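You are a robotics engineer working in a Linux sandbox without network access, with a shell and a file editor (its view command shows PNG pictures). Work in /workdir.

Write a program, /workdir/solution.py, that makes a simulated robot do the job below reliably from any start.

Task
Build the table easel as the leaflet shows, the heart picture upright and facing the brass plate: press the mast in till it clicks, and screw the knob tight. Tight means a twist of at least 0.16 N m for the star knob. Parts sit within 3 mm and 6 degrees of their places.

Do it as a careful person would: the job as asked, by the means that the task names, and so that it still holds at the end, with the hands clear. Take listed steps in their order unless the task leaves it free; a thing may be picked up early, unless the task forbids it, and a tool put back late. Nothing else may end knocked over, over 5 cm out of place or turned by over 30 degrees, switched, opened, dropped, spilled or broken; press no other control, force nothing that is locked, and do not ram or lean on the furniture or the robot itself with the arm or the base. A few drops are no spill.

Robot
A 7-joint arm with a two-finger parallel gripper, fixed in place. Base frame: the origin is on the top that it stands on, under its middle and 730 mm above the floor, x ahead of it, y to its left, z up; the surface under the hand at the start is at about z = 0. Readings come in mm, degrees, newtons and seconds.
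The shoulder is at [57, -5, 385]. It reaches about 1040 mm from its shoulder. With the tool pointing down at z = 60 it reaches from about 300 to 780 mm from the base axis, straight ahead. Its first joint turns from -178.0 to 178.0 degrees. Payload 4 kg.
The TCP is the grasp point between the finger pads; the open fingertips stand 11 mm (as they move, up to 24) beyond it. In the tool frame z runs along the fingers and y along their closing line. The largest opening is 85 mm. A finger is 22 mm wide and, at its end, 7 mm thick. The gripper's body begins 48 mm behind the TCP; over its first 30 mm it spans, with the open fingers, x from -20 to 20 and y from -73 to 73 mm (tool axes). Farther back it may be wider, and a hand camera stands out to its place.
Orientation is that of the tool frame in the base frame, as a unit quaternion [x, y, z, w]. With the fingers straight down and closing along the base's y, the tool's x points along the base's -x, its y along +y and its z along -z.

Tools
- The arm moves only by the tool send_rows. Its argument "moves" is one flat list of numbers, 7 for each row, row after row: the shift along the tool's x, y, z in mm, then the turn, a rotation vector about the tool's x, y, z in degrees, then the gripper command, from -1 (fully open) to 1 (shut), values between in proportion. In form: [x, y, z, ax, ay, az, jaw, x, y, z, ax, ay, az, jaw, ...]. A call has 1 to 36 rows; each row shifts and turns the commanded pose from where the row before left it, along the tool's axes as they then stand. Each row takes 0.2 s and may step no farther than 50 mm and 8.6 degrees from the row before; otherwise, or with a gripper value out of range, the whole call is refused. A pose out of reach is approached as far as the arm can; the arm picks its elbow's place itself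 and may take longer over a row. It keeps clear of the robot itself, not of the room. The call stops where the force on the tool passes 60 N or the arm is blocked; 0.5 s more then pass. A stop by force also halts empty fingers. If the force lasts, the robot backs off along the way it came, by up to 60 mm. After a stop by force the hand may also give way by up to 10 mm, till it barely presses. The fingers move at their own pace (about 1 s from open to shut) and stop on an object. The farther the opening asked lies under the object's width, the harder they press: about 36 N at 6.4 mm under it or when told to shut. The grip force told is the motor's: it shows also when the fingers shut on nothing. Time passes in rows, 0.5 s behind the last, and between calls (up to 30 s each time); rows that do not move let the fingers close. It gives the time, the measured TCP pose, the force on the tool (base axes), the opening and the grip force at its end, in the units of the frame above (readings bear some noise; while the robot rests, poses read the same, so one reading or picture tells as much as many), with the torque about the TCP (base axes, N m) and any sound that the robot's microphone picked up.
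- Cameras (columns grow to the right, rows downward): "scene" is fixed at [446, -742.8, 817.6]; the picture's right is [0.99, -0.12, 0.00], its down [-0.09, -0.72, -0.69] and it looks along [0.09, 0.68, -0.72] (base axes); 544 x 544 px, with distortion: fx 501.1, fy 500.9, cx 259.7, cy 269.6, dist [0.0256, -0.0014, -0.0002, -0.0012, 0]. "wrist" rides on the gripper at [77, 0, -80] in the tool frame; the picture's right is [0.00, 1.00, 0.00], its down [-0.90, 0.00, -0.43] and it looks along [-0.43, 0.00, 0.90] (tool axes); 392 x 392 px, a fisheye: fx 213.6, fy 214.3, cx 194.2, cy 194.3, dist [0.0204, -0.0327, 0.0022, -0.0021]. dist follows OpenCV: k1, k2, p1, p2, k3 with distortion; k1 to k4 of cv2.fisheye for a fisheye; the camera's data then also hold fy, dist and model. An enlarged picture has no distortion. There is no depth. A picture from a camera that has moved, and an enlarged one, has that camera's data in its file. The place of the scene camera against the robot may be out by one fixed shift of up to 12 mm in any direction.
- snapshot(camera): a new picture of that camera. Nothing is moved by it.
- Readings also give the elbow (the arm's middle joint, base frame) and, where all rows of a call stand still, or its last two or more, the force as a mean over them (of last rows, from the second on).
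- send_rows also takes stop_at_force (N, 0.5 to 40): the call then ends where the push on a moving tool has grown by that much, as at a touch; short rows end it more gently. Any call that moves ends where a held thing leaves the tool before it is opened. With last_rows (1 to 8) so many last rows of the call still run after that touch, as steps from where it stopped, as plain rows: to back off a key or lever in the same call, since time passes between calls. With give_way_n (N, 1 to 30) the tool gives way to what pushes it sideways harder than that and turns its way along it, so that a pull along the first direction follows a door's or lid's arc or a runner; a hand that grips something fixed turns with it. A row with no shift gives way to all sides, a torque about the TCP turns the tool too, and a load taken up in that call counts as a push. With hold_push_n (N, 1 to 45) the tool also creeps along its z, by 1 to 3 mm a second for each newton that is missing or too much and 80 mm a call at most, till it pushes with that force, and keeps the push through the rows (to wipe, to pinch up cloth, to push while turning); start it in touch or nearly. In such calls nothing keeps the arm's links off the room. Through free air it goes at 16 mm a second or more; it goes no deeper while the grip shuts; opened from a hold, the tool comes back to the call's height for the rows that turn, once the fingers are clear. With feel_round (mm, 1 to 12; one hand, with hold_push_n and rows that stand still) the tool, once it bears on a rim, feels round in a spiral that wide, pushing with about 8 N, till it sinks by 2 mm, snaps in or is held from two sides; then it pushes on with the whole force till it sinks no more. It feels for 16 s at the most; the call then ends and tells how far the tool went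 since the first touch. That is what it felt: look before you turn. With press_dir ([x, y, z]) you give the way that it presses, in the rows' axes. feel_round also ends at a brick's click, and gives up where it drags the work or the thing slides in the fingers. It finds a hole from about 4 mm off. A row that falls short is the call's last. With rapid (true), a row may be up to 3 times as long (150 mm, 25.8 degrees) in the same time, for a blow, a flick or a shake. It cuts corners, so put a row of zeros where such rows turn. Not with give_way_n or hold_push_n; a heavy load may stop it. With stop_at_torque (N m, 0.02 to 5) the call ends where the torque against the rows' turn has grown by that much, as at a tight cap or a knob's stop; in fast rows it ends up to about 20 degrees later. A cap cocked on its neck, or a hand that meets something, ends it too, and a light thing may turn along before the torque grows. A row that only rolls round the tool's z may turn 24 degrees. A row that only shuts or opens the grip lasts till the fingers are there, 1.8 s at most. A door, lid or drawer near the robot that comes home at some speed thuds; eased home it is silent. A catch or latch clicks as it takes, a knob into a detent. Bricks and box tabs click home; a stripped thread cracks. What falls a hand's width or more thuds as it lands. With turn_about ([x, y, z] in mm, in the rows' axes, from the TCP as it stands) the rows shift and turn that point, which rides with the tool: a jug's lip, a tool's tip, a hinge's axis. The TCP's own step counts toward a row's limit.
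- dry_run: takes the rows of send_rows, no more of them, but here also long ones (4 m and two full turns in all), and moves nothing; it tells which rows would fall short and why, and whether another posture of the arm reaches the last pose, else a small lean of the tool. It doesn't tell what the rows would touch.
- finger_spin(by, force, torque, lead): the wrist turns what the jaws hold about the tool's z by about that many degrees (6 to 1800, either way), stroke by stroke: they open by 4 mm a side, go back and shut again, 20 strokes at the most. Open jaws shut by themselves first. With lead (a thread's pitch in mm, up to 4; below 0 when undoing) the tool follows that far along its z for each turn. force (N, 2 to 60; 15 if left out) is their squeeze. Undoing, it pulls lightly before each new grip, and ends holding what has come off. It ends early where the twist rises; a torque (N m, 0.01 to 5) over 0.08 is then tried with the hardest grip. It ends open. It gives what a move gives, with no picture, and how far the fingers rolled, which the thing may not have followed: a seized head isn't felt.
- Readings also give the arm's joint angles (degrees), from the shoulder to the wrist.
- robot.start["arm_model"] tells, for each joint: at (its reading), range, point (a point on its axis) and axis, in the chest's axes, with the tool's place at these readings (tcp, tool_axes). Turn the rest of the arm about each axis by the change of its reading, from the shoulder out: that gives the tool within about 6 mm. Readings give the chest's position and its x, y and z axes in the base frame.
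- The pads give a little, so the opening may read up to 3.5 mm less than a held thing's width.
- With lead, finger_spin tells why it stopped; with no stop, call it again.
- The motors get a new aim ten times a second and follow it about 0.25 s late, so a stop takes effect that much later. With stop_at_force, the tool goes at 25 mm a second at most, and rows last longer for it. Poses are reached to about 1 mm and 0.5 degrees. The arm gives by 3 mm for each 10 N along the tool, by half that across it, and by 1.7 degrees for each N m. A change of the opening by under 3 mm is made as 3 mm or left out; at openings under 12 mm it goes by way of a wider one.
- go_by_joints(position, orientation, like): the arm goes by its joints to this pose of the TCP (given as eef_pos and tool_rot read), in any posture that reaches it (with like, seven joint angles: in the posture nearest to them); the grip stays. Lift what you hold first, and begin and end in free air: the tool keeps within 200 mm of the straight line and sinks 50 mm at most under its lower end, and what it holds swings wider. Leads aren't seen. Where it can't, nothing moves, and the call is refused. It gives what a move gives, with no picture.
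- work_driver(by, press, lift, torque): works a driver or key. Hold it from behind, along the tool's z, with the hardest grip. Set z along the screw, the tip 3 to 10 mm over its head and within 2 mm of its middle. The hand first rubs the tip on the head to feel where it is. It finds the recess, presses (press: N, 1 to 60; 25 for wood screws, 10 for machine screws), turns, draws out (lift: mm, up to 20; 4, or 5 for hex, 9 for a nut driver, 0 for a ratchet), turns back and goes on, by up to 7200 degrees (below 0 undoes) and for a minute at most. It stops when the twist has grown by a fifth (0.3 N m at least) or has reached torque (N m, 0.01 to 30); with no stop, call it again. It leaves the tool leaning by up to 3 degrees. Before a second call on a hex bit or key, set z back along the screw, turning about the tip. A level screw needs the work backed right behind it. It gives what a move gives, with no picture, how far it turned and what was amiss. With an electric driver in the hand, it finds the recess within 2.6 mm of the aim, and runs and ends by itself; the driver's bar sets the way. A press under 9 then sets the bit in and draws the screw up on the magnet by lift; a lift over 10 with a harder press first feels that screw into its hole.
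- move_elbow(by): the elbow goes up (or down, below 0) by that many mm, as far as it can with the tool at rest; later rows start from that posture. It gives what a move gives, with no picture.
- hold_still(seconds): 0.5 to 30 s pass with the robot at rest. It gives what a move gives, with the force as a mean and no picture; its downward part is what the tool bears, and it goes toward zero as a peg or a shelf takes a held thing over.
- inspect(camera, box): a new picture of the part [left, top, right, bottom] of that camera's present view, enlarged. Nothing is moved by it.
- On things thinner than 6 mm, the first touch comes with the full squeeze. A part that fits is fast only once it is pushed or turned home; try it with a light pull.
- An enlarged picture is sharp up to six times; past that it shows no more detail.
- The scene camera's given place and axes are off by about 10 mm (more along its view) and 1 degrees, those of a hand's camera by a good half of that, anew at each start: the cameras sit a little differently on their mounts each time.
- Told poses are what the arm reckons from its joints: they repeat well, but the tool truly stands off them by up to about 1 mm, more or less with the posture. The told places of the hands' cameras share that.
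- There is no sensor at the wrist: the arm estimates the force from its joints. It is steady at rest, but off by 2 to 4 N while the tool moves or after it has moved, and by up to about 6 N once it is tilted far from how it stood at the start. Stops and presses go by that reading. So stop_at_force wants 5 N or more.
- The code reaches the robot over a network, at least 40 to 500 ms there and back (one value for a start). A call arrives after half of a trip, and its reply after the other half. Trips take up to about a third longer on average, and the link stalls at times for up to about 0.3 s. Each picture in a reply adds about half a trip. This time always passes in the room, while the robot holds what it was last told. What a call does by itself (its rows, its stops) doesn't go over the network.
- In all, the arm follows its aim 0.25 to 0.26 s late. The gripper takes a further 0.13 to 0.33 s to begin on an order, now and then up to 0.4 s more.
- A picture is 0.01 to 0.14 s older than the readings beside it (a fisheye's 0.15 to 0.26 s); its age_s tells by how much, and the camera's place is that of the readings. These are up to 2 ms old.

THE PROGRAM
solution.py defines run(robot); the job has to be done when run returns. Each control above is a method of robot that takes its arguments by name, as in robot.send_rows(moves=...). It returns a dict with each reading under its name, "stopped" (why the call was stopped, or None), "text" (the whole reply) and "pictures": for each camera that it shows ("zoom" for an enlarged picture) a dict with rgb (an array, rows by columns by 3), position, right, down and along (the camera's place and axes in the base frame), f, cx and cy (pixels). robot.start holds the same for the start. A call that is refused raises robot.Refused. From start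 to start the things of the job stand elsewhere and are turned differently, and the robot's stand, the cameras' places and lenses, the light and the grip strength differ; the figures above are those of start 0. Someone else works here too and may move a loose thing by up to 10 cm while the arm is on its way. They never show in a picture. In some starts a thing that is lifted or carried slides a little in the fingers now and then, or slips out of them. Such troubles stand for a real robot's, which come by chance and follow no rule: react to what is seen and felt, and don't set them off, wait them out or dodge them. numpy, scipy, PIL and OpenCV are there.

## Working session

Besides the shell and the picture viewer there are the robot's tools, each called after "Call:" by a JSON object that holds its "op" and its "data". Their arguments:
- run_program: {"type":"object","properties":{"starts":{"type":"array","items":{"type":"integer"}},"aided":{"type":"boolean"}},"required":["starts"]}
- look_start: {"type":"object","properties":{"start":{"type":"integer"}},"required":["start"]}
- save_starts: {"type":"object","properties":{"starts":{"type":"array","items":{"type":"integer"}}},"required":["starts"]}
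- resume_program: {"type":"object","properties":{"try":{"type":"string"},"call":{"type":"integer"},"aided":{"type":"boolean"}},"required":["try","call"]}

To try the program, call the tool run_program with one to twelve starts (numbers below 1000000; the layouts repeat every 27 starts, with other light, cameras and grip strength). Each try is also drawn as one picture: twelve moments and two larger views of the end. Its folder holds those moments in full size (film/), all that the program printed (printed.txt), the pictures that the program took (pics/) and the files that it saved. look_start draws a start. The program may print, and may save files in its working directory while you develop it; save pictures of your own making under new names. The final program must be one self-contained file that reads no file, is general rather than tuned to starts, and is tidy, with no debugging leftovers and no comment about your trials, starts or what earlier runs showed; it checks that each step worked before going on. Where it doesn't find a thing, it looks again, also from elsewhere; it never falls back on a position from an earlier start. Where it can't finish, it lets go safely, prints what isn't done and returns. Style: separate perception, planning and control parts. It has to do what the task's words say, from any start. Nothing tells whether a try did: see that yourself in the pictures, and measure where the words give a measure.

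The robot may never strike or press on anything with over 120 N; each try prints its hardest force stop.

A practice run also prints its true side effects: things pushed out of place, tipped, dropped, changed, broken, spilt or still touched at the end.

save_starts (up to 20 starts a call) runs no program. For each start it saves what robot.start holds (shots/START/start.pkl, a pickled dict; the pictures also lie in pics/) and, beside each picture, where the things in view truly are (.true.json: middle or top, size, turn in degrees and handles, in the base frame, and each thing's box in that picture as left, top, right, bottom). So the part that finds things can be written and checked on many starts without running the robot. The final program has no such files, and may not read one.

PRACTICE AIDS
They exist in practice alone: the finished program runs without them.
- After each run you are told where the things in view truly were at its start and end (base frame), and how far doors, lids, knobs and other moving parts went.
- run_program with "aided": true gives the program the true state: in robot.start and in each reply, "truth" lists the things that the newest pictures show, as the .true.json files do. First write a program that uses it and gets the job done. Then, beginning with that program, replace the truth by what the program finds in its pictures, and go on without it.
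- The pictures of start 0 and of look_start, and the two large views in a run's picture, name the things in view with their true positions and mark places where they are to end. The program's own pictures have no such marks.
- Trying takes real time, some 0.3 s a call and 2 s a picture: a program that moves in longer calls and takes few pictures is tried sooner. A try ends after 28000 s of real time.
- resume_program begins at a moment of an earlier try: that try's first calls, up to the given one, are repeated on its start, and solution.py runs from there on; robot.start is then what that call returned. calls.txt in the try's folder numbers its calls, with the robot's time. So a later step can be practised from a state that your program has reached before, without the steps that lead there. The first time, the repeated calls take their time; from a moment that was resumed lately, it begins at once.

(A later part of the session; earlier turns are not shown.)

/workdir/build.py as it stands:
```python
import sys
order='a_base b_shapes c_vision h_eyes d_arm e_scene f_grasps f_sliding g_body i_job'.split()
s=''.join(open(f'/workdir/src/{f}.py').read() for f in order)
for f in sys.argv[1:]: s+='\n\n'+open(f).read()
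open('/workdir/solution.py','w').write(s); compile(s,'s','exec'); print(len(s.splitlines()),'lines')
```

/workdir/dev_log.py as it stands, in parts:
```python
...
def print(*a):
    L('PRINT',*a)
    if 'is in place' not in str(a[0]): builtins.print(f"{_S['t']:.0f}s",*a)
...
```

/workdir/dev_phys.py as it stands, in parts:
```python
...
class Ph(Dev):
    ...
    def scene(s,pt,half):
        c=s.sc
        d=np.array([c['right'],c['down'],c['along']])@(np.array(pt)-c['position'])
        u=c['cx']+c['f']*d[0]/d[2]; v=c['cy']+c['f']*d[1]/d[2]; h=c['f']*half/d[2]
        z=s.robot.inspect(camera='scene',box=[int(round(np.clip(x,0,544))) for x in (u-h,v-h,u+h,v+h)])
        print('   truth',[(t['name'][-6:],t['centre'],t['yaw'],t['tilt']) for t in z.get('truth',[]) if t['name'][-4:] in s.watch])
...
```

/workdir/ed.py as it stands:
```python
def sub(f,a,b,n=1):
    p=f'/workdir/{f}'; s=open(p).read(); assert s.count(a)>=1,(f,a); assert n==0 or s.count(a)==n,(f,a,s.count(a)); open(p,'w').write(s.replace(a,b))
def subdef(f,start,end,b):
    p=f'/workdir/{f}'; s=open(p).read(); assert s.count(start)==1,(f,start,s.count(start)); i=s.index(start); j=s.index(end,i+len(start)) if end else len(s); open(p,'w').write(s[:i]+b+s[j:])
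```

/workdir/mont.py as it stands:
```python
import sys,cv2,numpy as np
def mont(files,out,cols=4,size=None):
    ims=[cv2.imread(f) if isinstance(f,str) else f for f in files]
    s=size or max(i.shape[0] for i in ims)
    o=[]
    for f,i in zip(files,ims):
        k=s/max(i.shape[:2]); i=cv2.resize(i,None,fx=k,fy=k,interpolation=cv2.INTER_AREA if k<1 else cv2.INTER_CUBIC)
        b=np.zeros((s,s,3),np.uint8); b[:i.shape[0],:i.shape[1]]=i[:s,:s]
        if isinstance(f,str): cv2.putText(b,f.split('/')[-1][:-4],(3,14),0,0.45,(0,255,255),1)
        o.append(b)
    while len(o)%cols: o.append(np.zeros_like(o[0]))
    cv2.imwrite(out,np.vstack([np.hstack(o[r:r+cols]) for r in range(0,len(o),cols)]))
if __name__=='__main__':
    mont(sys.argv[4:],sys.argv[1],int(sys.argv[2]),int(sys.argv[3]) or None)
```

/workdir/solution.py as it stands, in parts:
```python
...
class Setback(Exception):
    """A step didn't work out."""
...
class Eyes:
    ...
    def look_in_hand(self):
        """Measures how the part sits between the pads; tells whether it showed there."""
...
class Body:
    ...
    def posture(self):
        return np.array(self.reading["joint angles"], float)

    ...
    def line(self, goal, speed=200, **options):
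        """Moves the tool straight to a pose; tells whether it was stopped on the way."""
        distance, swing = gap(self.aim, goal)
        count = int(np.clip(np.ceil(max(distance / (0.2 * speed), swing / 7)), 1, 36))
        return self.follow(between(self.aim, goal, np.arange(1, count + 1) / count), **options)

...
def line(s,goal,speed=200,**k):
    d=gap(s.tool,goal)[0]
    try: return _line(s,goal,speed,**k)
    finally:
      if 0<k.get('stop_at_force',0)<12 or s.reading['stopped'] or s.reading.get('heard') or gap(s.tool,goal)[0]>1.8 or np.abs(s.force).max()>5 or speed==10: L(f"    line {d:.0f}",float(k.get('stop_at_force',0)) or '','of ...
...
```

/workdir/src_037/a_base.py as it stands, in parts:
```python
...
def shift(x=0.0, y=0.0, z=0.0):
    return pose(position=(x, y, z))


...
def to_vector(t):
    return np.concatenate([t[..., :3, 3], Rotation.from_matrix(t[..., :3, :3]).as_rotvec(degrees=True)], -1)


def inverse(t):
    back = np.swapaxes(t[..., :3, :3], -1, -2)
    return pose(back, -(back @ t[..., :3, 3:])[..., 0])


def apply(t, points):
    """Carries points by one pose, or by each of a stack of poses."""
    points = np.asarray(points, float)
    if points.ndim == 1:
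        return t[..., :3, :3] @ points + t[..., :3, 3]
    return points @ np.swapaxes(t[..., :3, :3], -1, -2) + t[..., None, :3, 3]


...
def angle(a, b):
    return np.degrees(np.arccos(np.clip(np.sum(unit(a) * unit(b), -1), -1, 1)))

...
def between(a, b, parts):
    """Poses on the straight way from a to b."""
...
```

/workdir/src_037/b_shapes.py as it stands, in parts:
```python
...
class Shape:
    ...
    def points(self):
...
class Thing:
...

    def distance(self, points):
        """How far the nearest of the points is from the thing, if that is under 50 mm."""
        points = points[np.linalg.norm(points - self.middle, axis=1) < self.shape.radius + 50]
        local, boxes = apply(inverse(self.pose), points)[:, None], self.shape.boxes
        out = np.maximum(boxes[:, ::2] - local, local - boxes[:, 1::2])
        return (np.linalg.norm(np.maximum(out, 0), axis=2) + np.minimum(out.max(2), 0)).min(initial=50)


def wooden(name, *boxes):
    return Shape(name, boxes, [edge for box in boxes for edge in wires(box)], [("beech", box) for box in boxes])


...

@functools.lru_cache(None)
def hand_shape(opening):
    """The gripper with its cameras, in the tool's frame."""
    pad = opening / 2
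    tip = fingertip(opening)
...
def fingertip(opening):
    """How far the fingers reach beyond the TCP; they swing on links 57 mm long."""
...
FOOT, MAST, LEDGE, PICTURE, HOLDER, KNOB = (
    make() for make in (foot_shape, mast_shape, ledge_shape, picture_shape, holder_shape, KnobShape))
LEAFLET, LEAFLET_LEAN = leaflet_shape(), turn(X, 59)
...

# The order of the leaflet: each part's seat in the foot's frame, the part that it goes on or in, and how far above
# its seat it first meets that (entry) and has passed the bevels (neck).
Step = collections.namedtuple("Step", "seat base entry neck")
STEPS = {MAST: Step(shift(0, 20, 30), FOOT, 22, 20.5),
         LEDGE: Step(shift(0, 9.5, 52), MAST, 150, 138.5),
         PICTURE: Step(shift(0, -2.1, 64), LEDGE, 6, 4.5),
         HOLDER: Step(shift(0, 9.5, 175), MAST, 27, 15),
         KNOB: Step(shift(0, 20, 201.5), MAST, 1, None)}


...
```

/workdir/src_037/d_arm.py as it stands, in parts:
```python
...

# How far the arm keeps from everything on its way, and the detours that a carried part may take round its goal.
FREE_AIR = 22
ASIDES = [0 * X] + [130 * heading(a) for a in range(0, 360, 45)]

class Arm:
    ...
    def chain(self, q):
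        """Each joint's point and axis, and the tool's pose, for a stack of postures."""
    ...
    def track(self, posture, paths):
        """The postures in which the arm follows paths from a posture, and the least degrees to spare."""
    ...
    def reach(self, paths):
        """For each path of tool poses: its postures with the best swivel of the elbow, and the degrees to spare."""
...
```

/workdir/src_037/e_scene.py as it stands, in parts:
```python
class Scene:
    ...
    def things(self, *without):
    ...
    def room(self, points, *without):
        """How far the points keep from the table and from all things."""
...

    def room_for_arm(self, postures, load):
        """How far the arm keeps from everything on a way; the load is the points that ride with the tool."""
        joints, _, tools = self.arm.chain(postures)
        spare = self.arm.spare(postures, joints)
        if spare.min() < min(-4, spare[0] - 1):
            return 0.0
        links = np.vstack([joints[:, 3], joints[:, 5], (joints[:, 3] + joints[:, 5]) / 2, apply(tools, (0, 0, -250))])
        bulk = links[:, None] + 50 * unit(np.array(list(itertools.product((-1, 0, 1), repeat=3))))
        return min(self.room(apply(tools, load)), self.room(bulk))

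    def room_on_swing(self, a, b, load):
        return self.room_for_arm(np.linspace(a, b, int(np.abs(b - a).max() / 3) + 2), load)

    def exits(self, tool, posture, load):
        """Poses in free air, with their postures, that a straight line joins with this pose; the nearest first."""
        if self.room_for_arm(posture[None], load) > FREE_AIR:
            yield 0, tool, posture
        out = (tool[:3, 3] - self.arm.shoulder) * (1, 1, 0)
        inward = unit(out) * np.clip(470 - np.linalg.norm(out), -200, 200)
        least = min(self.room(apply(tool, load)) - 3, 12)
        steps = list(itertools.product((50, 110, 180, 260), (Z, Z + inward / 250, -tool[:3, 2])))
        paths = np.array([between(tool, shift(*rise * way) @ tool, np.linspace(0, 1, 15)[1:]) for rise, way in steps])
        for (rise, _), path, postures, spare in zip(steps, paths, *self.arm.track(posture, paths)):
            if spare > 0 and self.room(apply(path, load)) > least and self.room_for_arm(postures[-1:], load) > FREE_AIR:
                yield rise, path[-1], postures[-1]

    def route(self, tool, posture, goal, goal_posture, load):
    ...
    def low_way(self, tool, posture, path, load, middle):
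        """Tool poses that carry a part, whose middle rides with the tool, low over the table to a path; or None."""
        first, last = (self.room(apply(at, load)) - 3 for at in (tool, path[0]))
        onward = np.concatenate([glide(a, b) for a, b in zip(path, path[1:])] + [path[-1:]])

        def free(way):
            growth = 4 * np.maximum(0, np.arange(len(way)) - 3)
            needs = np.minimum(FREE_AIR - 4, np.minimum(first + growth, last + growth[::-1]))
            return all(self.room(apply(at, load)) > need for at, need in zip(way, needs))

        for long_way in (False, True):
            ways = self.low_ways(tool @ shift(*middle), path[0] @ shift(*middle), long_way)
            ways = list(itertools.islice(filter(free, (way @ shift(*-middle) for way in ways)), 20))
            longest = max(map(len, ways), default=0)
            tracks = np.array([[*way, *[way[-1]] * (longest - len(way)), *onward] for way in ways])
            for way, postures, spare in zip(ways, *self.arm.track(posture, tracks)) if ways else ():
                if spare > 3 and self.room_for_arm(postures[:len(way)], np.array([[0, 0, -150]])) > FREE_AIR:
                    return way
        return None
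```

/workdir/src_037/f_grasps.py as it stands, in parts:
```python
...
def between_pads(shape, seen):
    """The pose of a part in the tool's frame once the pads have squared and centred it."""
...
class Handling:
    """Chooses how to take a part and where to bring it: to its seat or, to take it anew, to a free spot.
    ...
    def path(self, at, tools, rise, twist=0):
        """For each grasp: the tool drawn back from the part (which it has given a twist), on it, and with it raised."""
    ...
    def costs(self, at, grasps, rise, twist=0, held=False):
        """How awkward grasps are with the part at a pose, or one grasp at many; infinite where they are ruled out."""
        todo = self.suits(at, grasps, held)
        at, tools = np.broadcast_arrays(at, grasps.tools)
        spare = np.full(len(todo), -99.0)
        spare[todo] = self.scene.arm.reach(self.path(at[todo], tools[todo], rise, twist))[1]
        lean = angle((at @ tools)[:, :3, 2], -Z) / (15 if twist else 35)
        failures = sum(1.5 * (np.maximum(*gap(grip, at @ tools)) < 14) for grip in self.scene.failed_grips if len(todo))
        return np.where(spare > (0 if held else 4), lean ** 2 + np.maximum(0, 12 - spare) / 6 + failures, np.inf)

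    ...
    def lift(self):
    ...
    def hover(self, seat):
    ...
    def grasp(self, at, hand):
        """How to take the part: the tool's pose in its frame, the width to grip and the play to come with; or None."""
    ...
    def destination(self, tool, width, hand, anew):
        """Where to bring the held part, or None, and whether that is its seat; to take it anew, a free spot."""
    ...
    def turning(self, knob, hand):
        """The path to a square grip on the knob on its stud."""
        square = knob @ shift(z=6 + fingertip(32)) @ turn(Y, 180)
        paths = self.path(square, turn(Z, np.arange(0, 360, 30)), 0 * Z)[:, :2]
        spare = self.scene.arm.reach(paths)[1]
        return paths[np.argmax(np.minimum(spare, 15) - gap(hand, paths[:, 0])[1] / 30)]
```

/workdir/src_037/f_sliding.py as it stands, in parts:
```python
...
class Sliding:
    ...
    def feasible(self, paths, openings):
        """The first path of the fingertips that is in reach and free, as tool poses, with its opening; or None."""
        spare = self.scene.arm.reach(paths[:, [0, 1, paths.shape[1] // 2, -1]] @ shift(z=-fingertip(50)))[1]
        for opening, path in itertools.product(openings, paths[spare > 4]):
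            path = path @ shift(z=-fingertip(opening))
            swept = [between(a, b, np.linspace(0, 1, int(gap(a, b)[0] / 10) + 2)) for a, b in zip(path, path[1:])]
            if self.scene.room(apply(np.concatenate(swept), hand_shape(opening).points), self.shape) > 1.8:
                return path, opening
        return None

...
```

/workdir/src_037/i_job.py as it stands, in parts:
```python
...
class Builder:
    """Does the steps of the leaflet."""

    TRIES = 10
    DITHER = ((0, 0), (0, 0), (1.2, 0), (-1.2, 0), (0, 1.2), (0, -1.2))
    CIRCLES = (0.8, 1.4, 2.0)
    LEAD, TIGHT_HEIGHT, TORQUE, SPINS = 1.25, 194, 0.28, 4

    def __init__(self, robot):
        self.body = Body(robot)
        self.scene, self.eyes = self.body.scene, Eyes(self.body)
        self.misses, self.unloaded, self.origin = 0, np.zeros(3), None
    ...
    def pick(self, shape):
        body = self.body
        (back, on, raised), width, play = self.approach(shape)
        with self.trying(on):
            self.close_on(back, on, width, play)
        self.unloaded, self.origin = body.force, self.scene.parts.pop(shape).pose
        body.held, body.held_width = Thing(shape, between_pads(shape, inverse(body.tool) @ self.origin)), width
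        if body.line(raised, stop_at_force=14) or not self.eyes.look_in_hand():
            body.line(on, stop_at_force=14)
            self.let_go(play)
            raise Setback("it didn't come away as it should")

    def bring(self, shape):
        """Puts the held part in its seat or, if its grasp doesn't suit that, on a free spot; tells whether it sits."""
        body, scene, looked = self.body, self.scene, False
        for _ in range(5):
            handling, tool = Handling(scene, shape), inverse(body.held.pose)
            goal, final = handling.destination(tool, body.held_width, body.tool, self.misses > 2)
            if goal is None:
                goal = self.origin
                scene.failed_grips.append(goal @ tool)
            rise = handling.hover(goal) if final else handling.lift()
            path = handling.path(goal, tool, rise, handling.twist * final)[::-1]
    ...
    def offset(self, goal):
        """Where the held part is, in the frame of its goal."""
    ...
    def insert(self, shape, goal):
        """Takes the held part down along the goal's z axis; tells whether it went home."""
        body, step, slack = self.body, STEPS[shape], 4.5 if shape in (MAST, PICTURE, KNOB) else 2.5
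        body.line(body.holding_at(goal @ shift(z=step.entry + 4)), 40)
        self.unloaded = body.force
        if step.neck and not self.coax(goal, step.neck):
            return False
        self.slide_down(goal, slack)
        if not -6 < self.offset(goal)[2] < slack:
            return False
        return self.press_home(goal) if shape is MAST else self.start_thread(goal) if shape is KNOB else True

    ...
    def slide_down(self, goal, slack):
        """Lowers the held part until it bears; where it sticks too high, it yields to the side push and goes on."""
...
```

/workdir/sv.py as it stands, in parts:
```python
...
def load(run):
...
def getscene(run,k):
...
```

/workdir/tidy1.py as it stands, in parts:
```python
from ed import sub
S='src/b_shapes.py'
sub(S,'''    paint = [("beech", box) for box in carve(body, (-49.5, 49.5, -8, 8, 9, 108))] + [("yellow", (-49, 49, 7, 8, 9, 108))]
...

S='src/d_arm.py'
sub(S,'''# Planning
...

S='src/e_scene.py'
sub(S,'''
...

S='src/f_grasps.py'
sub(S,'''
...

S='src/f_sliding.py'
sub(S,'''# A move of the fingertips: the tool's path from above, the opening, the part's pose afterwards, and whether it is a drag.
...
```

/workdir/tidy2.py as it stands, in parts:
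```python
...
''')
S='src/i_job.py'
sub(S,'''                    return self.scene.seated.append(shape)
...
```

```bash
cd /workdir && export OMP_NUM_THREADS=1 OPENBLAS_NUM_THREADS=1 && cat lib.py | head -12; cat > t43.py <<'EOF'
from sv import *
np.set_printoptions(precision=0,suppress=True,linewidth=160)
def dist(thing,points):
    local,b=apply(inverse(thing.pose),points)[:,None],thing.shape.boxes
    out=np.maximum(b[:,::2]-local,local-b[:,1::2])
    return (np.linalg.norm(np.maximum(out,0),axis=2)+np.minimum(out.max(2),0)).min(1)
for run,k,q,mv in (('033_start62',74,[57,70,27,89,30,79,-145],shift(z=85)),('034_start66',52,[71,80,43,125,-18,-47,-56],None)):
    sc,tool,w,cargo=getscene(run,k); arm=sc.arm
    leaf=[t for t in sc.fixed if t.shape is LEAFLET][0]
    q=arm.track(np.array(q,float),np.array([[tool]]))[0][0,-1]
    goal=tool@mv if mv is not None else shift(z=-22)@tool
    Q=np.r_[[q],arm.track(q,between(tool,goal,[.5,1])[None])[0][0]]
    for p in Q:
        J,_,T=arm.chain(p[None]); J=J[0]
        pts=np.r_[np.linspace(J[1],J[3],5),np.linspace(J[3],J[5],9),np.linspace(J[5],apply(T[0],(0,0,-150)),4)]
        print(run,p,'room',round(sc.room_for_arm(p[None],np.array([[0,0,-150]]))),dist(leaf,pts))
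    print(J, arm.upper,arm.fore,arm.wrist)
EOF
python3 t43.py; grep -A12 "851 GRASP" runs/033_start62/log.txt | sed 's/  */ /g' | cut -c1-150 | tail -8
```

```text
import glob,pickle,sys,time
for f in sorted(glob.glob('/workdir/'+__import__('os').environ.get('SRC','src')+'/[a-y]_*.py')): exec(compile(open(f).read(),f,'exec'))
from mont import mont
np.set_printoptions(precision=2,suppress=True,linewidth=170)
NAMES={'easel foot':FOOT,'easel mast':MAST,'easel ledge':LEDGE,'heart picture':PICTURE,'top holder':HOLDER,'star knob':KNOB}
def truepose(t):
    n=t['name']; T=shift(*t['centre'])@turn(Z,t['yaw'])
    if 'leaflet' in n: return T@shift(0,-95,-t['centre'][2])@LEAFLET_LEAN
    if 'board' in n: return T@shift(0,0,-t['centre'][2])
    return T@shift(*-NAMES[n].middle)
def draw(view,things,k=1.0,others=(),col=(0,255,0)):
    im=cv2.resize((255*(view.rgb[:,:,::-1]/255.)**.8*(0.5+0.5*view.open[...,None])).astype('u1'),None,fx=k,fy=k,interpolation=cv2.INTER_CUBIC)
033_start62 [  56.   83.   24.   80.   26.   77. -150.] room -18 [307. 223. 165. 160. 171. 171. 135. 100.  67.  43.  38.  33.  29.  24.  24.  44.  65.  85.]
033_start62 [  54.   84.   25.   85.   28.   70. -151.] room -8 [307. 222. 161. 154. 163. 163. 127.  94.  67.  55.  51.  48.  44.  40.  40.  61.  81. 101.]
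033_start62 [  52.   86.   27.   89.   29.   64. -153.] room 7 [307. 220. 156. 146. 152. 152. 118.  89.  71.  67.  65.  62.  59.  57.  57.  77.  97. 118.]
[[ 60.  -0. 257.]
 [ 64.  -3. 385.]
 [199. 157. 401.]
 [325. 326. 415.]
 [406. 286. 227.]
 [449. 264. 133.]
 [450. 102.  89.]] 420.77648918912644 314.3320397224886 309.5000484358625
034_start66 [ 71.  80.  43. 125. -18. -47. -56.] room 31 [213. 161. 157. 179. 218. 218. 181. 144. 110.  80.  62.  66.  75.  85.  85.  94. 103. 112.]
034_start66 [ 71.  82.  42. 124. -19. -48. -57.] room 19 [213. 158. 151. 171. 208. 208. 170. 133.  99.  69.  53.  60.  69.  79.  79.  88.  97. 106.]
034_start66 [ 71.  83.  42. 123. -20. -48. -57.] room 9 [213. 155. 145. 162. 198. 198. 160. 123.  88.  57.  44.  54.  64.  73.  73.  82.  91. 100.]
[[ 60.  -0. 256.]
 [ 65.  -2. 385.]
 [139. 194. 410.]
 [203. 393. 430.]
 [277. 266. 283.]
 [317. 200. 210.]
 [462. 200. 126.]] 420.72193347691194 314.3908362105319 309.5002325001783
 875 in hand v75 [ 0.1 -0.1 -0.4 -0. 0.1 0. ] 0.51 err [ 0.9 1.7 -0.3] yaw 100.6 tilt 90.2/90
 875 DEST [624.2 35.7 175.9] True
 875 low 33 z 67 q [-13. 63. -46. 45. 32. 96. -33.] 3s
 887 arrived dq [ 0. -0. 0. -0. -0. 0. -0.]
 888 in hand v76 [ 0. -0.1 0.2 -0. -0.1 0. ] 0.60 err [-0.8 0.8 0.8] yaw 0.0 tilt 0.2/0
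 888 easel v77 0.31 err [1. 0.4 1. ] yaw 0.3 tilt 0.2/0 mast [-0. -0. -0. 0. -0. -0.] ledge [ 0.2 -0. 0. -0. -0. 0.4] picture [-0.2 0.2 0. -0. 0.1 -0.
 888 DEST [624.2 35.5 176. ] True
 894 line 13 8.0 off [-0.2 0.3 -0.4] 0.4 F [ 1.7 -2.9 3.1] 
```

```bash
cd /workdir && cat > fix1.py <<'EOF'
from ed import sub,subdef
S='src/b_shapes.py'
subdef(S,'''    def distance(self, points):''','''

def wooden''','''    def distances(self, points, cap=50.0):
        """How far each of the points is from the thing, up to a cap; below 0 inside it."""
        near = np.linalg.norm(points - self.middle, axis=1) < self.shape.radius + cap
        local, boxes = apply(inverse(self.pose), points[near])[:, None], self.shape.boxes
        out, distances = np.maximum(boxes[:, ::2] - local, local - boxes[:, 1::2]), np.full(len(points), cap)
        distances[near] = (np.linalg.norm(np.maximum(out, 0), axis=2) + np.minimum(out.max(2), 0)).min(1, initial=cap)
        return distances

    def distance(self, points):
        return self.distances(points).min(initial=np.inf)
''')
subdef(S,'''# The order of the leaflet''','''

@functools.lru_cache(None)
def easel_shape''','''# The order of the leaflet: each part's seat in the foot's frame, the part that it goes on or in, and how far above
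# its seat it first meets that (entry), has passed the bevels (neck) and may still seem to be when it bears (slack).
Step = collections.namedtuple("Step", "seat base entry neck slack")
STEPS = {MAST: Step(shift(0, 20, 30), FOOT, 22, 20.5, 8),
         LEDGE: Step(shift(0, 9.5, 52), MAST, 150, 138.5, 2.5),
         PICTURE: Step(shift(0, -2.1, 64), LEDGE, 6, 4.5, 4.5),
         HOLDER: Step(shift(0, 9.5, 175), MAST, 27, 15, 2.5),
         KNOB: Step(shift(0, 20, 201.5), MAST, 1, None, 4.5)}
''')
S='src/d_arm.py'
sub(S,'''# How far the arm keeps from everything on its way, and the detours that a carried part may take round its goal.
FREE_AIR = 22
''','''# The radius of the forearm, and how far the arm keeps from everything on its way and at its work.
FOREARM, FREE_AIR, ELBOW_ROOM = 50.0, 22, 16

# The detours that a carried part may take round its goal.
''')
S='src/e_scene.py'
subdef(S,'''    def room_for_arm(self, postures, load):''','''    def room_on_swing''','''    def room_for_links(self, postures):
        """How far the forearm and the wrist keep from everything, in each of a stack of postures."""
        joints, _, tools = self.arm.chain(postures.reshape(-1, 7))
        spine = np.vstack([*np.linspace(joints[:, 3], joints[:, 5], 6), apply(tools, (0, 0, -250))])
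        rooms = [spine[:, 2] - self.table] + [thing.distances(spine, 2 * FOREARM) for thing in self.things()]
        return np.reshape(rooms, (-1, *postures.shape[:-1])).min(0) - FOREARM

    def spare(self, paths):
        """The degrees that the arm has to spare on each path of tool poses; none where it would brush something."""
        postures, spare = self.arm.reach(paths)
        reached = np.flatnonzero(spare > 0)
        if len(reached):
            spare[reached[self.room_for_links(postures[reached]).min(1) < ELBOW_ROOM]] = -99
        return spare

    def room_for_arm(self, postures, load):
        """How far the arm keeps from everything on a way; the load is the points that ride with the tool."""
        joints, _, tools = self.arm.chain(postures)
        spare = self.arm.spare(postures, joints)
        if spare.min() < min(-4, spare[0] - 1):
            return 0.0
        return min(self.room(apply(tools, load)), self.room_for_links(postures).min())

''')
sub(S,'''        least = min(self.room(apply(tool, load)) - 3, 12)
''','''        least = min(self.room(apply(tool, load)) - 3, 12)
        least_for_links = min(self.room_for_links(posture[None])[0] - 3, ELBOW_ROOM)
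''')
sub(S,'''            if spare > 0 and self.room(apply(path, load)) > least and self.room_for_arm(postures[-1:], load) > FREE_AIR:
                yield rise, path[-1], postures[-1]
''','''            if spare > 0 and self.room(apply(path, load)) > least:
                links = self.room_for_links(postures).min()
                if links > least_for_links and self.room_for_arm(postures[-1:], load) > FREE_AIR:
                    yield rise, path[-1], postures[-1]
''')
sub(S,'''        first, last = (self.room(apply(at, load)) - 3 for at in (tool, path[0]))
''','''        first, last = (max(self.room(apply(at, load)) - 3, 0.5) for at in (tool, path[0]))
''')
sub(S,'''                if spare > 3 and self.room_for_arm(postures[:len(way)], np.array([[0, 0, -150]])) > FREE_AIR:
''','''                if spare > 3 and self.room_for_links(postures).min() > ELBOW_ROOM + 4:
''')
S='src/f_grasps.py'
sub(S,'''self.scene.arm.reach(self.path(at[todo], tools[todo], rise, twist))[1]''','''self.scene.spare(self.path(at[todo], tools[todo], rise, twist))''')
sub(S,'''        spare = self.scene.arm.reach(paths)[1]
''','''        spare = self.scene.spare(paths)
''')
sub('src/f_sliding.py','''self.scene.arm.reach(paths[:, [0, 1, paths.shape[1] // 2, -1]] @ shift(z=-fingertip(50)))[1]''','''self.scene.spare(paths[:, [0, 1, paths.shape[1] // 2, -1]] @ shift(z=-fingertip(50)))''')
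S='src/i_job.py'
sub(S,'TRIES = 10','TRIES = 15')
sub(S,'''            raise Setback("it didn't come away as it should")
''','''            raise Setback("it didn't come away as it should")
        self.hoist(apply(self.origin, shape.points)[:, 2].min() + raised[2, 3] - on[2, 3])

    def hoist(self, height):
        """Lifts on until the held part's lowest point is at this height; it hangs lower if it has slid."""
        body = self.body
        for _ in range(3):
            sag = height - apply(body.cargo[0].pose, body.held.shape.points)[:, 2].min()
            if sag < 7 or body.line(shift(z=sag) @ body.aim, stop_at_force=14):
                return
            self.eyes.look_in_hand()
''')
sub(S,'''        body, step, slack = self.body, STEPS[shape], 4.5 if shape in (MAST, PICTURE, KNOB) else 2.5
''','''        body, step = self.body, STEPS[shape]
''')
sub(S,'''        self.slide_down(goal, slack)
        if not -6 < self.offset(goal)[2] < slack:
''','''        self.slide_down(goal, step.slack)
        if not -max(6, step.slack) < self.offset(goal)[2] < step.slack:
''')
EOF
python3 fix1.py && python3 build.py && python3 unused.py && awk 'length>120' solution.py; cat t36.py
```

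```text
2386 lines
unused def __getitem__ 1568
# offline: parts lying in awkward ways -> is there a grasp, and a destination for it?
from sv import *
import time
rng=np.random.default_rng(1)
S={'knob':KNOB,'holder':HOLDER,'ledge':LEDGE,'mast':MAST}
for name in sys.argv[1].split(','):
  shape=S[name]; tally=collections.Counter(); t0=time.time()
  for run in ('034_start57','034_start58','034_start64','034_start65','034_start66'):
    V=load(run); k=next(k for k,v in enumerate(V) if v[1][4] and name in v[1][4][0][0])
    for j in range(3):
        sc,tool,w,_=getscene(run,k)
        rest=turn(X,180) if shape is not MAST else turn([X,Y][j%2],90)
        while True:
            p=np.array([rng.uniform(150,850),rng.uniform(-300,550),0.]); p[2]=sc.ground(p[None])[0]
            at=shift(*p)@turn(Z,rng.uniform(0,360))@resting(shape,rest)
            if sc.inside(p[None])[0]>0 and sc.room(apply(at,shape.points)+8*Z,shape)>5: break
        sc.place(shape,at); H=Handling(sc,shape); g=H.grasp(at,tool)
        if g is None: tally['none']+=1; continue
        goal,final=H.destination(inverse(between_pads(shape,inverse(g[0]))),g[1],at@g[0],False)
        tally['direct' if final else 'nodest' if goal is None else 'stop']+=1
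  print(name,dict(tally),f'{time.time()-t0:.0f}s')
```

```bash
cd /workdir && export OMP_NUM_THREADS=1 OPENBLAS_NUM_THREADS=1 && cat > t44.py <<'EOF'
# offline: the plans for each part as it lay in logged runs
from sv import *
import glob,time,json
out={}; t0=time.time()
for d in sorted(glob.glob('runs/03[89]_start*'))+['runs/036_start%d'%s for s in (88,89,90)]:
    run=d[5:]; V=load(run)
    for shape in STEPS:
        k=next(k for k,v in enumerate(V) if v[1][4] and v[1][4][0][0]==shape.name)-1
        sc,tool,w,_=getscene(run,k); H=Handling(sc,shape); at=sc.parts[shape].pose
        g=H.grasp(at,tool); r='none'
        if g:
            path=H.path(at,g[0],H.lift()); q=sc.arm.reach(path[None])[0][0]
            sc.parts.pop(shape); H=Handling(sc,shape); held=between_pads(shape,inverse(g[0]))
            goal,final=H.destination(inverse(held),g[1],path[2],False)
            r=f"{to_vector(g[0]).round()} {final}"
            if goal is not None:
                p=H.path(goal,inverse(held),H.hover(goal) if final else H.lift(),H.twist*final)[::-1]
                load_=np.vstack([hand_shape(round(g[1])).points,apply(held,shape.points)])
                way=sc.low_way(path[2],q[2],p,load_,apply(held,shape.middle))
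                r+=f" low {None if way is None else len(way)}"
        out[run+' '+shape.name]=r
json.dump(out,open(sys.argv[1],'w')); print(time.time()-t0)
EOF
(SRC=src_037 timeout 570 python3 t44.py old44.json &  timeout 570 python3 t44.py new44.json; wait); python3 - <<'EOF'
import json
a,b=json.load(open('/workdir/old44.json')),json.load(open('/workdir/new44.json'))
print(len(a),sum('low None' in v for v in a.values()),sum('low None' in v for v in b.values()))
for k in a:
    if a[k]!=b[k]: print(k,a[k],'->',b[k])
EOF
```

```text
Traceback (most recent call last):
  File "<stdin>", line 2, in <module>
FileNotFoundError: [Errno 2] No such file or directory: '/workdir/old44.json'
```

```bash
cd /workdir && export OMP_NUM_THREADS=1 OPENBLAS_NUM_THREADS=1 && (SRC=src_037 python3 t44.py old44.json &  python3 t44.py new44.json; wait); python3 - <<'EOF'
import json
a,b=json.load(open('/workdir/old44.json')),json.load(open('/workdir/new44.json'))
print(len(a),sum('low None' in v for v in a.values()),sum('low None' in v for v in b.values()))
for k in a:
    if a[k]!=b[k]: print(k,a[k],'->',b[k])
EOF
```

```text
Still running in the background as job /tmp/bash_jobs.1000/246008eb5416 (pid 13878).
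```

```bash
cat /tmp/bash_jobs.1000/246008eb5416/stdout | sed 's/  */ /g' | cut -c1-170 | head -40; tail -5 /tmp/bash_jobs.1000/246008eb5416/stderr
```

```text
653.1398832798004
696.9389691352844
135 2 2
038_start100 star knob [ -3. 2. 26. 169. -45. 22.] True low 25 -> [ -3. 2. 31. 169. -45. 22.] True low 25
036_start90 ledge [ -7. 0. 24. 170. 0. 58.] False low 55 -> [ -7. 0. 24. 170. 0. 58.] False low 49
```

```bash
cd /workdir && export OMP_NUM_THREADS=1 OPENBLAS_NUM_THREADS=1 && cat > t45.py <<'EOF'
from sv import *
sc,tool,w,_=getscene('033_start62',74); at=sc.parts[HOLDER].pose; H=Handling(sc,HOLDER); g=H.grasp(at,tool)
print('62',None if g is None else (angle((at@g[0])[:3,2],-Z).round(),sc.room_for_links(sc.arm.reach(H.path(at,g[0],H.lift())[None])[0]).round()))
sc,tool,w,c=getscene('034_start66',51); V=load('034_start66'); held=inverse(tool)@c[0].pose; H=Handling(sc,HOLDER)
goal,final=H.destination(inverse(held),53,tool,False); p=H.path(goal,inverse(held),H.lift())[::-1]
q=sc.arm.reach(p[None])[0][0]; print('66',goal[:3,3],final,q[1].round(),sc.room_for_links(q).round())
# the mast that slid in its stand
sc,tool,w,c=getscene('039_start107',14); V=load('039_start107'); at=V[14][2][-1][1]; held=inverse(tool)@at; H=Handling(sc,MAST)
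goal,final=H.destination(inverse(held),22,tool,False); p=H.path(goal,inverse(held),H.hover(goal))[::-1]
load_=np.vstack([hand_shape(22).points,apply(held,MAST.points)]); q=sc.arm.reach(tool[None,None])[0][0,0]
way=sc.low_way(tool,q,p,load_,apply(held,MAST.middle)); print('107',at[:3,3],None if way is None else (way@held)[:5,:3,3].round())
EOF
python3 t45.py; (SRC=src_037 python3 t36.py knob,holder,ledge,mast > o36.txt & python3 t36.py knob,holder,ledge,mast > n36.txt; wait); paste o36.txt n36.txt
```

```text
62 (np.float64(0.0), array([[50., 50., 50.]]))
66 [ 495.5  -132.79   27.94] False [-67.  77. -25.  93. -38.  49. 150.] [50. 50. 50.]
107 [ 439.78 -151.86   23.91] [[ 440. -152.   47.]
 [ 440. -152.   71.]
 [ 440. -152.   94.]
 [ 455. -135.   94.]
 [ 470. -117.   94.]]
knob {'stop': 15} 101s	knob {'stop': 15} 82s
holder {'stop': 14, 'none': 1} 169s	holder {'stop': 14, 'none': 1} 129s
ledge {'stop': 14, 'none': 1} 83s	ledge {'stop': 14, 'none': 1} 109s
mast {'direct': 11, 'none': 2, 'stop': 2} 29s	mast {'direct': 10, 'none': 2, 'stop': 3} 27s
```

```bash
cd /workdir && cp -r src src_040 && python3 build.py dev_log.py
```

```text
2498 lines
```

Call:
{"op": "run_program", "data": {"starts": [115,116,117,118,119,120,121,122,123,124,130,134], "aided": true}}

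```text
start 115: the program ran to its end; ended at 644 s after 188 calls; force stops 0; side effects: none; picture: runs/040_start115/film.png
truly, at the start (base frame, mm): easel foot middle [501.0, 33.0, 26.0], turned 138.0 degrees; easel ledge middle [283.0, -62.0, 18.0], turned 42.0 degrees; heart picture middle [782.0, 136.0, 68.0], turned 40.0 degrees; top holder middle [661.0, 287.0, 18.0], turned -137.0 degrees; easel mast middle [376.0, -210.0, 95.0], turned 38.0 degrees; star knob middle [461.0, -213.0, 11.0], turned 7.0 degrees; mast board middle [306.0, -169.0, 17.0], turned 38.0 degrees
truly, at the end (base frame, mm): easel foot middle [501.0, 33.0, 26.0], turned 138.0 degrees; easel ledge middle [495.0, 26.0, 61.0], turned 139.0 degrees; heart picture middle [503.0, 34.0, 123.0], turned 139.0 degrees; top holder middle [495.0, 26.0, 184.0], turned 138.0 degrees; easel mast middle [488.0, 18.0, 116.0], turned -42.0 degrees; star knob middle [488.0, 18.0, 204.0], turned 21.0 degrees; easel leaflet middle [311.0, 234.0, 133.0], turned 38.0 degrees; mast board middle [306.0, -169.0, 17.0], turned 38.0 degrees; picture board middle [746.0, 211.0, 15.0], turned 40.0 degrees

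start 116: the program ran to its end; ended at 691 s after 212 calls; force stops 0; side effects: none; picture: runs/040_start116/film.png
truly, at the start (base frame, mm): easel foot middle [627.0, 44.0, 26.0], turned 165.0 degrees; easel ledge middle [416.0, -53.0, 18.0], turned 166.0 degrees; heart picture middle [836.0, 202.0, 68.0], turned 37.0 degrees; top holder middle [748.0, 235.0, 18.0], turned 173.0 degrees; easel mast middle [484.0, -153.0, 95.0], turned 54.0 degrees; star knob middle [438.0, -201.0, 20.0], turned 27.0 degrees; mast board middle [406.0, -133.0, 17.0], turned 54.0 degrees; easel leaflet middle [414.0, 349.0, 133.0], turned 53.0 degrees
truly, at the end (base frame, mm): easel foot middle [627.0, 44.0, 26.0], turned 165.0 degrees; easel ledge middle [625.0, 35.0, 61.0], turned 165.0 degrees; heart picture middle [628.0, 46.0, 123.0], turned 165.0 degrees; top holder middle [624.0, 35.0, 184.0], turned 165.0 degrees; easel mast middle [622.0, 24.0, 116.0], turned -15.0 degrees; star knob middle [622.0, 24.0, 204.0], turned 47.0 degrees; mast board middle [406.0, -133.0, 17.0], turned 54.0 degrees; picture board middle [803.0, 278.0, 15.0], turned 37.0 degrees; easel leaflet middle [414.0, 349.0, 133.0], turned 53.0 degrees
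183s The ledge: it slipped out of the fingers.
238s The ledge: it slipped out of the fingers.

start 117: the program ran to its end; ended at 820 s after 221 calls; force stops 0; side effects: none; picture: runs/040_start117/film.png
truly, at the start (base frame, mm): easel foot middle [452.0, 42.0, 26.0], turned 8.0 degrees; easel ledge middle [205.0, -65.0, 18.0], turned -134.0 degrees; heart picture middle [707.0, 196.0, 68.0], turned 56.0 degrees; top holder middle [593.0, 133.0, 16.0], turned 81.0 degrees; easel mast middle [315.0, -224.0, 95.0], turned 39.0 degrees; star knob middle [378.0, -88.0, 11.0], turned -159.0 degrees; easel leaflet middle [312.0, 296.0, 133.0], turned 43.0 degrees; picture board middle [651.0, 257.0, 15.0], turned 56.0 degrees
truly, at the end (base frame, mm): easel foot middle [451.0, 43.0, 26.0], turned 8.0 degrees; easel ledge middle [450.0, 52.0, 61.0], turned 8.0 degrees; heart picture middle [452.0, 40.0, 123.0], turned 8.0 degrees; top holder middle [449.0, 52.0, 184.0], turned 8.0 degrees; easel mast middle [448.0, 63.0, 116.0], turned 8.0 degrees; star knob middle [448.0, 63.0, 204.0], turned -170.0 degrees; easel leaflet middle [312.0, 296.0, 133.0], turned 43.0 degrees; picture board middle [651.0, 257.0, 15.0], turned 56.0 degrees; mast board middle [244.0, -185.0, 17.0], turned 39.0 degrees
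233s The ledge: it slipped out of the fingers.

start 118: the program ran to its end; ended at 610 s after 187 calls; force stops 0; side effects: none; picture: runs/040_start118/film.png
truly, at the start (base frame, mm): easel foot middle [542.0, -3.0, 26.0], turned 118.0 degrees; easel ledge middle [209.0, -120.0, 18.0], turned -41.0 degrees; heart picture middle [766.0, 149.0, 68.0], turned 19.0 degrees; top holder middle [805.0, 234.0, 18.0], turned -18.0 degrees; easel mast middle [354.0, -185.0, 95.0], turned 47.0 degrees; star knob middle [425.0, -144.0, 20.0], turned -41.0 degrees; mast board middle [279.0, -155.0, 17.0], turned 47.0 degrees
truly, at the end (base frame, mm): easel foot middle [542.0, -3.0, 26.0], turned 118.0 degrees; easel ledge middle [533.0, -7.0, 61.0], turned 118.0 degrees; heart picture middle [544.0, -2.0, 123.0], turned 118.0 degrees; top holder middle [533.0, -7.0, 184.0], turned 118.0 degrees; easel mast middle [524.0, -12.0, 116.0], turned 118.0 degrees; star knob middle [524.0, -12.0, 204.0], turned -61.0 degrees; easel leaflet middle [306.0, 255.0, 133.0], turned 52.0 degrees; mast board middle [279.0, -155.0, 17.0], turned 47.0 degrees; picture board middle [759.0, 231.0, 15.0], turned 19.0 degrees

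start 119: the program ran to its end; ended at 658 s after 213 calls; force stops 0; side effects: none; picture: runs/040_start119/film.png
truly, at the start (base frame, mm): easel foot middle [576.0, 127.0, 26.0], turned -145.0 degrees; easel ledge middle [291.0, -17.0, 18.0], turned -96.0 degrees; heart picture middle [822.0, 214.0, 68.0], turned 43.0 degrees; top holder middle [635.0, 330.0, 15.0], turned -135.0 degrees; easel mast middle [414.0, -97.0, 95.0], turned 42.0 degrees; star knob middle [337.0, -175.0, 20.0], turned 77.0 degrees; easel leaflet middle [341.0, 369.0, 133.0], turned 29.0 degrees
truly, at the end (base frame, mm): easel foot middle [576.0, 127.0, 26.0], turned -145.0 degrees; easel ledge middle [582.0, 120.0, 61.0], turned -145.0 degrees; heart picture middle [576.0, 130.0, 123.0], turned -145.0 degrees; top holder middle [581.0, 120.0, 184.0], turned -145.0 degrees; easel mast middle [587.0, 111.0, 116.0], turned 35.0 degrees; star knob middle [587.0, 111.0, 204.0], turned 96.0 degrees; picture board middle [782.0, 286.0, 15.0], turned 43.0 degrees; easel leaflet middle [341.0, 369.0, 133.0], turned 29.0 degrees; mast board middle [342.0, -62.0, 17.0], turned 42.0 degrees
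372s The star knob: the fingers didn't shut on it.

start 120: the program ran to its end; ended at 637 s after 198 calls; force stops 0; side effects: none; picture: runs/040_start120/film.png
truly, at the start (base frame, mm): easel foot middle [565.0, 16.0, 26.0], turned -178.0 degrees; easel ledge middle [388.0, -90.0, 18.0], turned -176.0 degrees; heart picture middle [813.0, 205.0, 68.0], turned 48.0 degrees; top holder middle [577.0, 257.0, 14.0], turned 137.0 degrees; easel mast middle [382.0, -206.0, 95.0], turned 30.0 degrees; star knob middle [450.0, -216.0, 20.0], turned 128.0 degrees; easel leaflet middle [276.0, 232.0, 133.0], turned 36.0 degrees
truly, at the end (base frame, mm): easel foot middle [565.0, 16.0, 26.0], turned -178.0 degrees; easel ledge middle [565.0, 7.0, 61.0], turned -179.0 degrees; heart picture middle [566.0, 18.0, 123.0], turned -179.0 degrees; top holder middle [565.0, 7.0, 184.0], turned -179.0 degrees; easel mast middle [565.0, -4.0, 116.0], turned 1.0 degrees; star knob middle [565.0, -4.0, 204.0], turned 122.0 degrees; mast board middle [319.0, -156.0, 17.0], turned 30.0 degrees; easel leaflet middle [276.0, 232.0, 133.0], turned 36.0 degrees
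273s The top holder: it slipped out of the fingers.

start 121: the program ran to its end; ended at 683 s after 199 calls; force stops 0; side effects: none; picture: runs/040_start121/film.png
truly, at the start (base frame, mm): easel foot middle [628.0, 83.0, 26.0], turned -176.0 degrees; easel ledge middle [412.0, -61.0, 18.0], turned -27.0 degrees; heart picture middle [869.0, 210.0, 68.0], turned 46.0 degrees; top holder middle [722.0, 236.0, 18.0], turned -21.0 degrees; easel mast middle [484.0, -164.0, 95.0], turned 54.0 degrees; star knob middle [370.0, -133.0, 20.0], turned -180.0 degrees; easel leaflet middle [398.0, 239.0, 133.0], turned 47.0 degrees
truly, at the end (base frame, mm): easel foot middle [628.0, 83.0, 26.0], turned -176.0 degrees; easel ledge middle [629.0, 73.0, 61.0], turned -176.0 degrees; heart picture middle [629.0, 85.0, 123.0], turned -176.0 degrees; top holder middle [629.0, 73.0, 184.0], turned -176.0 degrees; easel mast middle [629.0, 63.0, 116.0], turned 4.0 degrees; star knob middle [629.0, 63.0, 204.0], turned -174.0 degrees; easel leaflet middle [398.0, 239.0, 133.0], turned 47.0 degrees; picture board middle [825.0, 280.0, 15.0], turned 46.0 degrees; mast board middle [406.0, -145.0, 17.0], turned 54.0 degrees

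start 122: the program ran to its end; ended at 619 s after 189 calls; force stops 0; side effects: none; picture: runs/040_start122/film.png
truly, at the start (base frame, mm): easel foot middle [475.0, 47.0, 26.0], turned -110.0 degrees; easel ledge middle [206.0, -164.0, 18.0], turned 24.0 degrees; heart picture middle [769.0, 170.0, 68.0], turned 56.0 degrees; top holder middle [560.0, 244.0, 15.0], turned 171.0 degrees; easel mast middle [304.0, -205.0, 95.0], turned 35.0 degrees; star knob middle [247.0, -241.0, 20.0], turned -54.0 degrees; easel leaflet middle [272.0, 269.0, 133.0], turned 39.0 degrees; picture board middle [714.0, 231.0, 15.0], turned 56.0 degrees
truly, at the end (base frame, mm): easel foot middle [474.0, 47.0, 26.0], turned -109.0 degrees; easel ledge middle [483.0, 43.0, 61.0], turned -109.0 degrees; heart picture middle [472.0, 48.0, 123.0], turned -109.0 degrees; top holder middle [483.0, 43.0, 184.0], turned -109.0 degrees; easel mast middle [493.0, 40.0, 116.0], turned 71.0 degrees; star knob middle [493.0, 40.0, 204.0], turned -46.0 degrees; easel leaflet middle [272.0, 269.0, 133.0], turned 39.0 degrees; picture board middle [714.0, 231.0, 15.0], turned 56.0 degrees; mast board middle [236.0, -160.0, 17.0], turned 35.0 degrees

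start 123: the program ran to its end; ended at 663 s after 194 calls; force stops 0; side effects: none; picture: runs/040_start123/film.png
truly, at the start (base frame, mm): easel foot middle [361.0, 311.0, 26.0], turned -18.0 degrees; easel ledge middle [560.0, 260.0, 18.0], turned -47.0 degrees; heart picture middle [73.0, 476.0, 68.0], turned -179.0 degrees; top holder middle [29.0, 397.0, 18.0], turned -139.0 degrees; easel mast middle [648.0, 419.0, 95.0], turned 161.0 degrees; star knob middle [767.0, 333.0, 20.0], turned -121.0 degrees; easel leaflet middle [435.0, 36.0, 133.0], turned -172.0 degrees; mast board middle [653.0, 338.0, 17.0], turned 161.0 degrees
truly, at the end (base frame, mm): easel foot middle [361.0, 311.0, 26.0], turned -18.0 degrees; easel ledge middle [365.0, 320.0, 61.0], turned -18.0 degrees; heart picture middle [362.0, 309.0, 123.0], turned -18.0 degrees; top holder middle [365.0, 320.0, 184.0], turned -18.0 degrees; easel mast middle [368.0, 330.0, 116.0], turned 162.0 degrees; star knob middle [368.0, 330.0, 204.0], turned -135.0 degrees; easel leaflet middle [435.0, 36.0, 133.0], turned -172.0 degrees; mast board middle [653.0, 338.0, 17.0], turned 161.0 degrees; picture board middle [54.0, 396.0, 15.0], turned -179.0 degrees
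310s The top holder: it slipped out of the fingers.

start 124: the program ran to its end; ended at 557 s after 183 calls; force stops 0; side effects: none; picture: runs/040_start124/film.png
truly, at the start (base frame, mm): easel foot middle [370.0, 452.0, 26.0], turned 100.0 degrees; easel ledge middle [288.0, 139.0, 18.0], turned -105.0 degrees; heart picture middle [457.0, 693.0, 68.0], turned 79.0 degrees; top holder middle [315.0, 605.0, 14.0], turned 173.0 degrees; easel mast middle [422.0, 184.0, 95.0], turned 84.0 degrees; star knob middle [404.0, 270.0, 20.0], turned 43.0 degrees; mast board middle [344.0, 162.0, 17.0], turned 84.0 degrees; easel leaflet middle [33.0, 526.0, 133.0], turned 104.0 degrees
truly, at the end (base frame, mm): easel foot middle [370.0, 452.0, 26.0], turned 100.0 degrees; easel ledge middle [361.0, 451.0, 61.0], turned 100.0 degrees; heart picture middle [373.0, 452.0, 123.0], turned 100.0 degrees; top holder middle [361.0, 450.0, 184.0], turned 100.0 degrees; star knob middle [351.0, 449.0, 204.0], turned 42.0 degrees; easel leaflet middle [33.0, 526.0, 133.0], turned 104.0 degrees; picture board middle [382.0, 728.0, 15.0], turned 79.0 degrees; mast board middle [344.0, 162.0, 17.0], turned 84.0 degrees

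start 130: the program ran to its end; ended at 991 s after 312 calls; force stops 0; side effects: none; picture: runs/040_start130/film.png
truly, at the start (base frame, mm): easel foot middle [505.0, -79.0, 26.0], turned 174.0 degrees; easel ledge middle [864.0, -291.0, 16.0], turned 54.0 degrees; heart picture middle [350.0, 179.0, 68.0], turned 105.0 degrees; top holder middle [286.0, 131.0, 18.0], turned 3.0 degrees; easel mast middle [725.0, -200.0, 95.0], turned 137.0 degrees; star knob middle [610.0, -208.0, 20.0], turned -166.0 degrees; easel leaflet middle [369.0, -313.0, 133.0], turned 135.0 degrees
truly, at the end (base frame, mm): easel foot middle [505.0, -79.0, 26.0], turned 174.0 degrees; easel ledge middle [504.0, -89.0, 61.0], turned 174.0 degrees; heart picture middle [506.0, -77.0, 123.0], turned 174.0 degrees; top holder middle [504.0, -88.0, 184.0], turned 174.0 degrees; easel mast middle [503.0, -99.0, 116.0], turned 174.0 degrees; star knob middle [503.0, -99.0, 204.0], turned 178.0 degrees; easel leaflet middle [369.0, -313.0, 133.0], turned 135.0 degrees; mast board middle [695.0, -275.0, 17.0], turned 137.0 degrees
208s The ledge: it didn't come away as it should.
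425s The ledge: it slipped out of the fingers.
603s The top holder: it slipped out of the fingers.

start 134: the program ran to its end; ended at 664 s after 204 calls; force stops 0; side effects: none; picture: runs/040_start134/film.png
truly, at the start (base frame, mm): easel foot middle [610.0, 25.0, 26.0], turned 98.0 degrees; easel ledge middle [377.0, -181.0, 18.0], turned 133.0 degrees; heart picture middle [793.0, 178.0, 68.0], turned 39.0 degrees; top holder middle [708.0, 265.0, 18.0], turned -125.0 degrees; easel mast middle [441.0, -152.0, 95.0], turned 52.0 degrees; star knob middle [336.0, 1.0, 20.0], turned 172.0 degrees; mast board middle [363.0, -129.0, 17.0], turned 52.0 degrees; easel leaflet middle [468.0, 352.0, 133.0], turned 36.0 degrees; picture board middle [758.0, 253.0, 15.0], turned 39.0 degrees
truly, at the end (base frame, mm): easel foot middle [610.0, 25.0, 26.0], turned 98.0 degrees; easel ledge middle [600.0, 23.0, 61.0], turned 98.0 degrees; heart picture middle [612.0, 24.0, 123.0], turned 98.0 degrees; top holder middle [600.0, 24.0, 184.0], turned 99.0 degrees; easel mast middle [590.0, 22.0, 116.0], turned 98.0 degrees; star knob middle [590.0, 22.0, 204.0], turned 160.0 degrees; mast board middle [363.0, -129.0, 17.0], turned 52.0 degrees; easel leaflet middle [468.0, 352.0, 133.0], turned 36.0 degrees; picture board middle [758.0, 253.0, 15.0], turned 39.0 degrees
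215s The ledge: it slipped out of the fingers.
```

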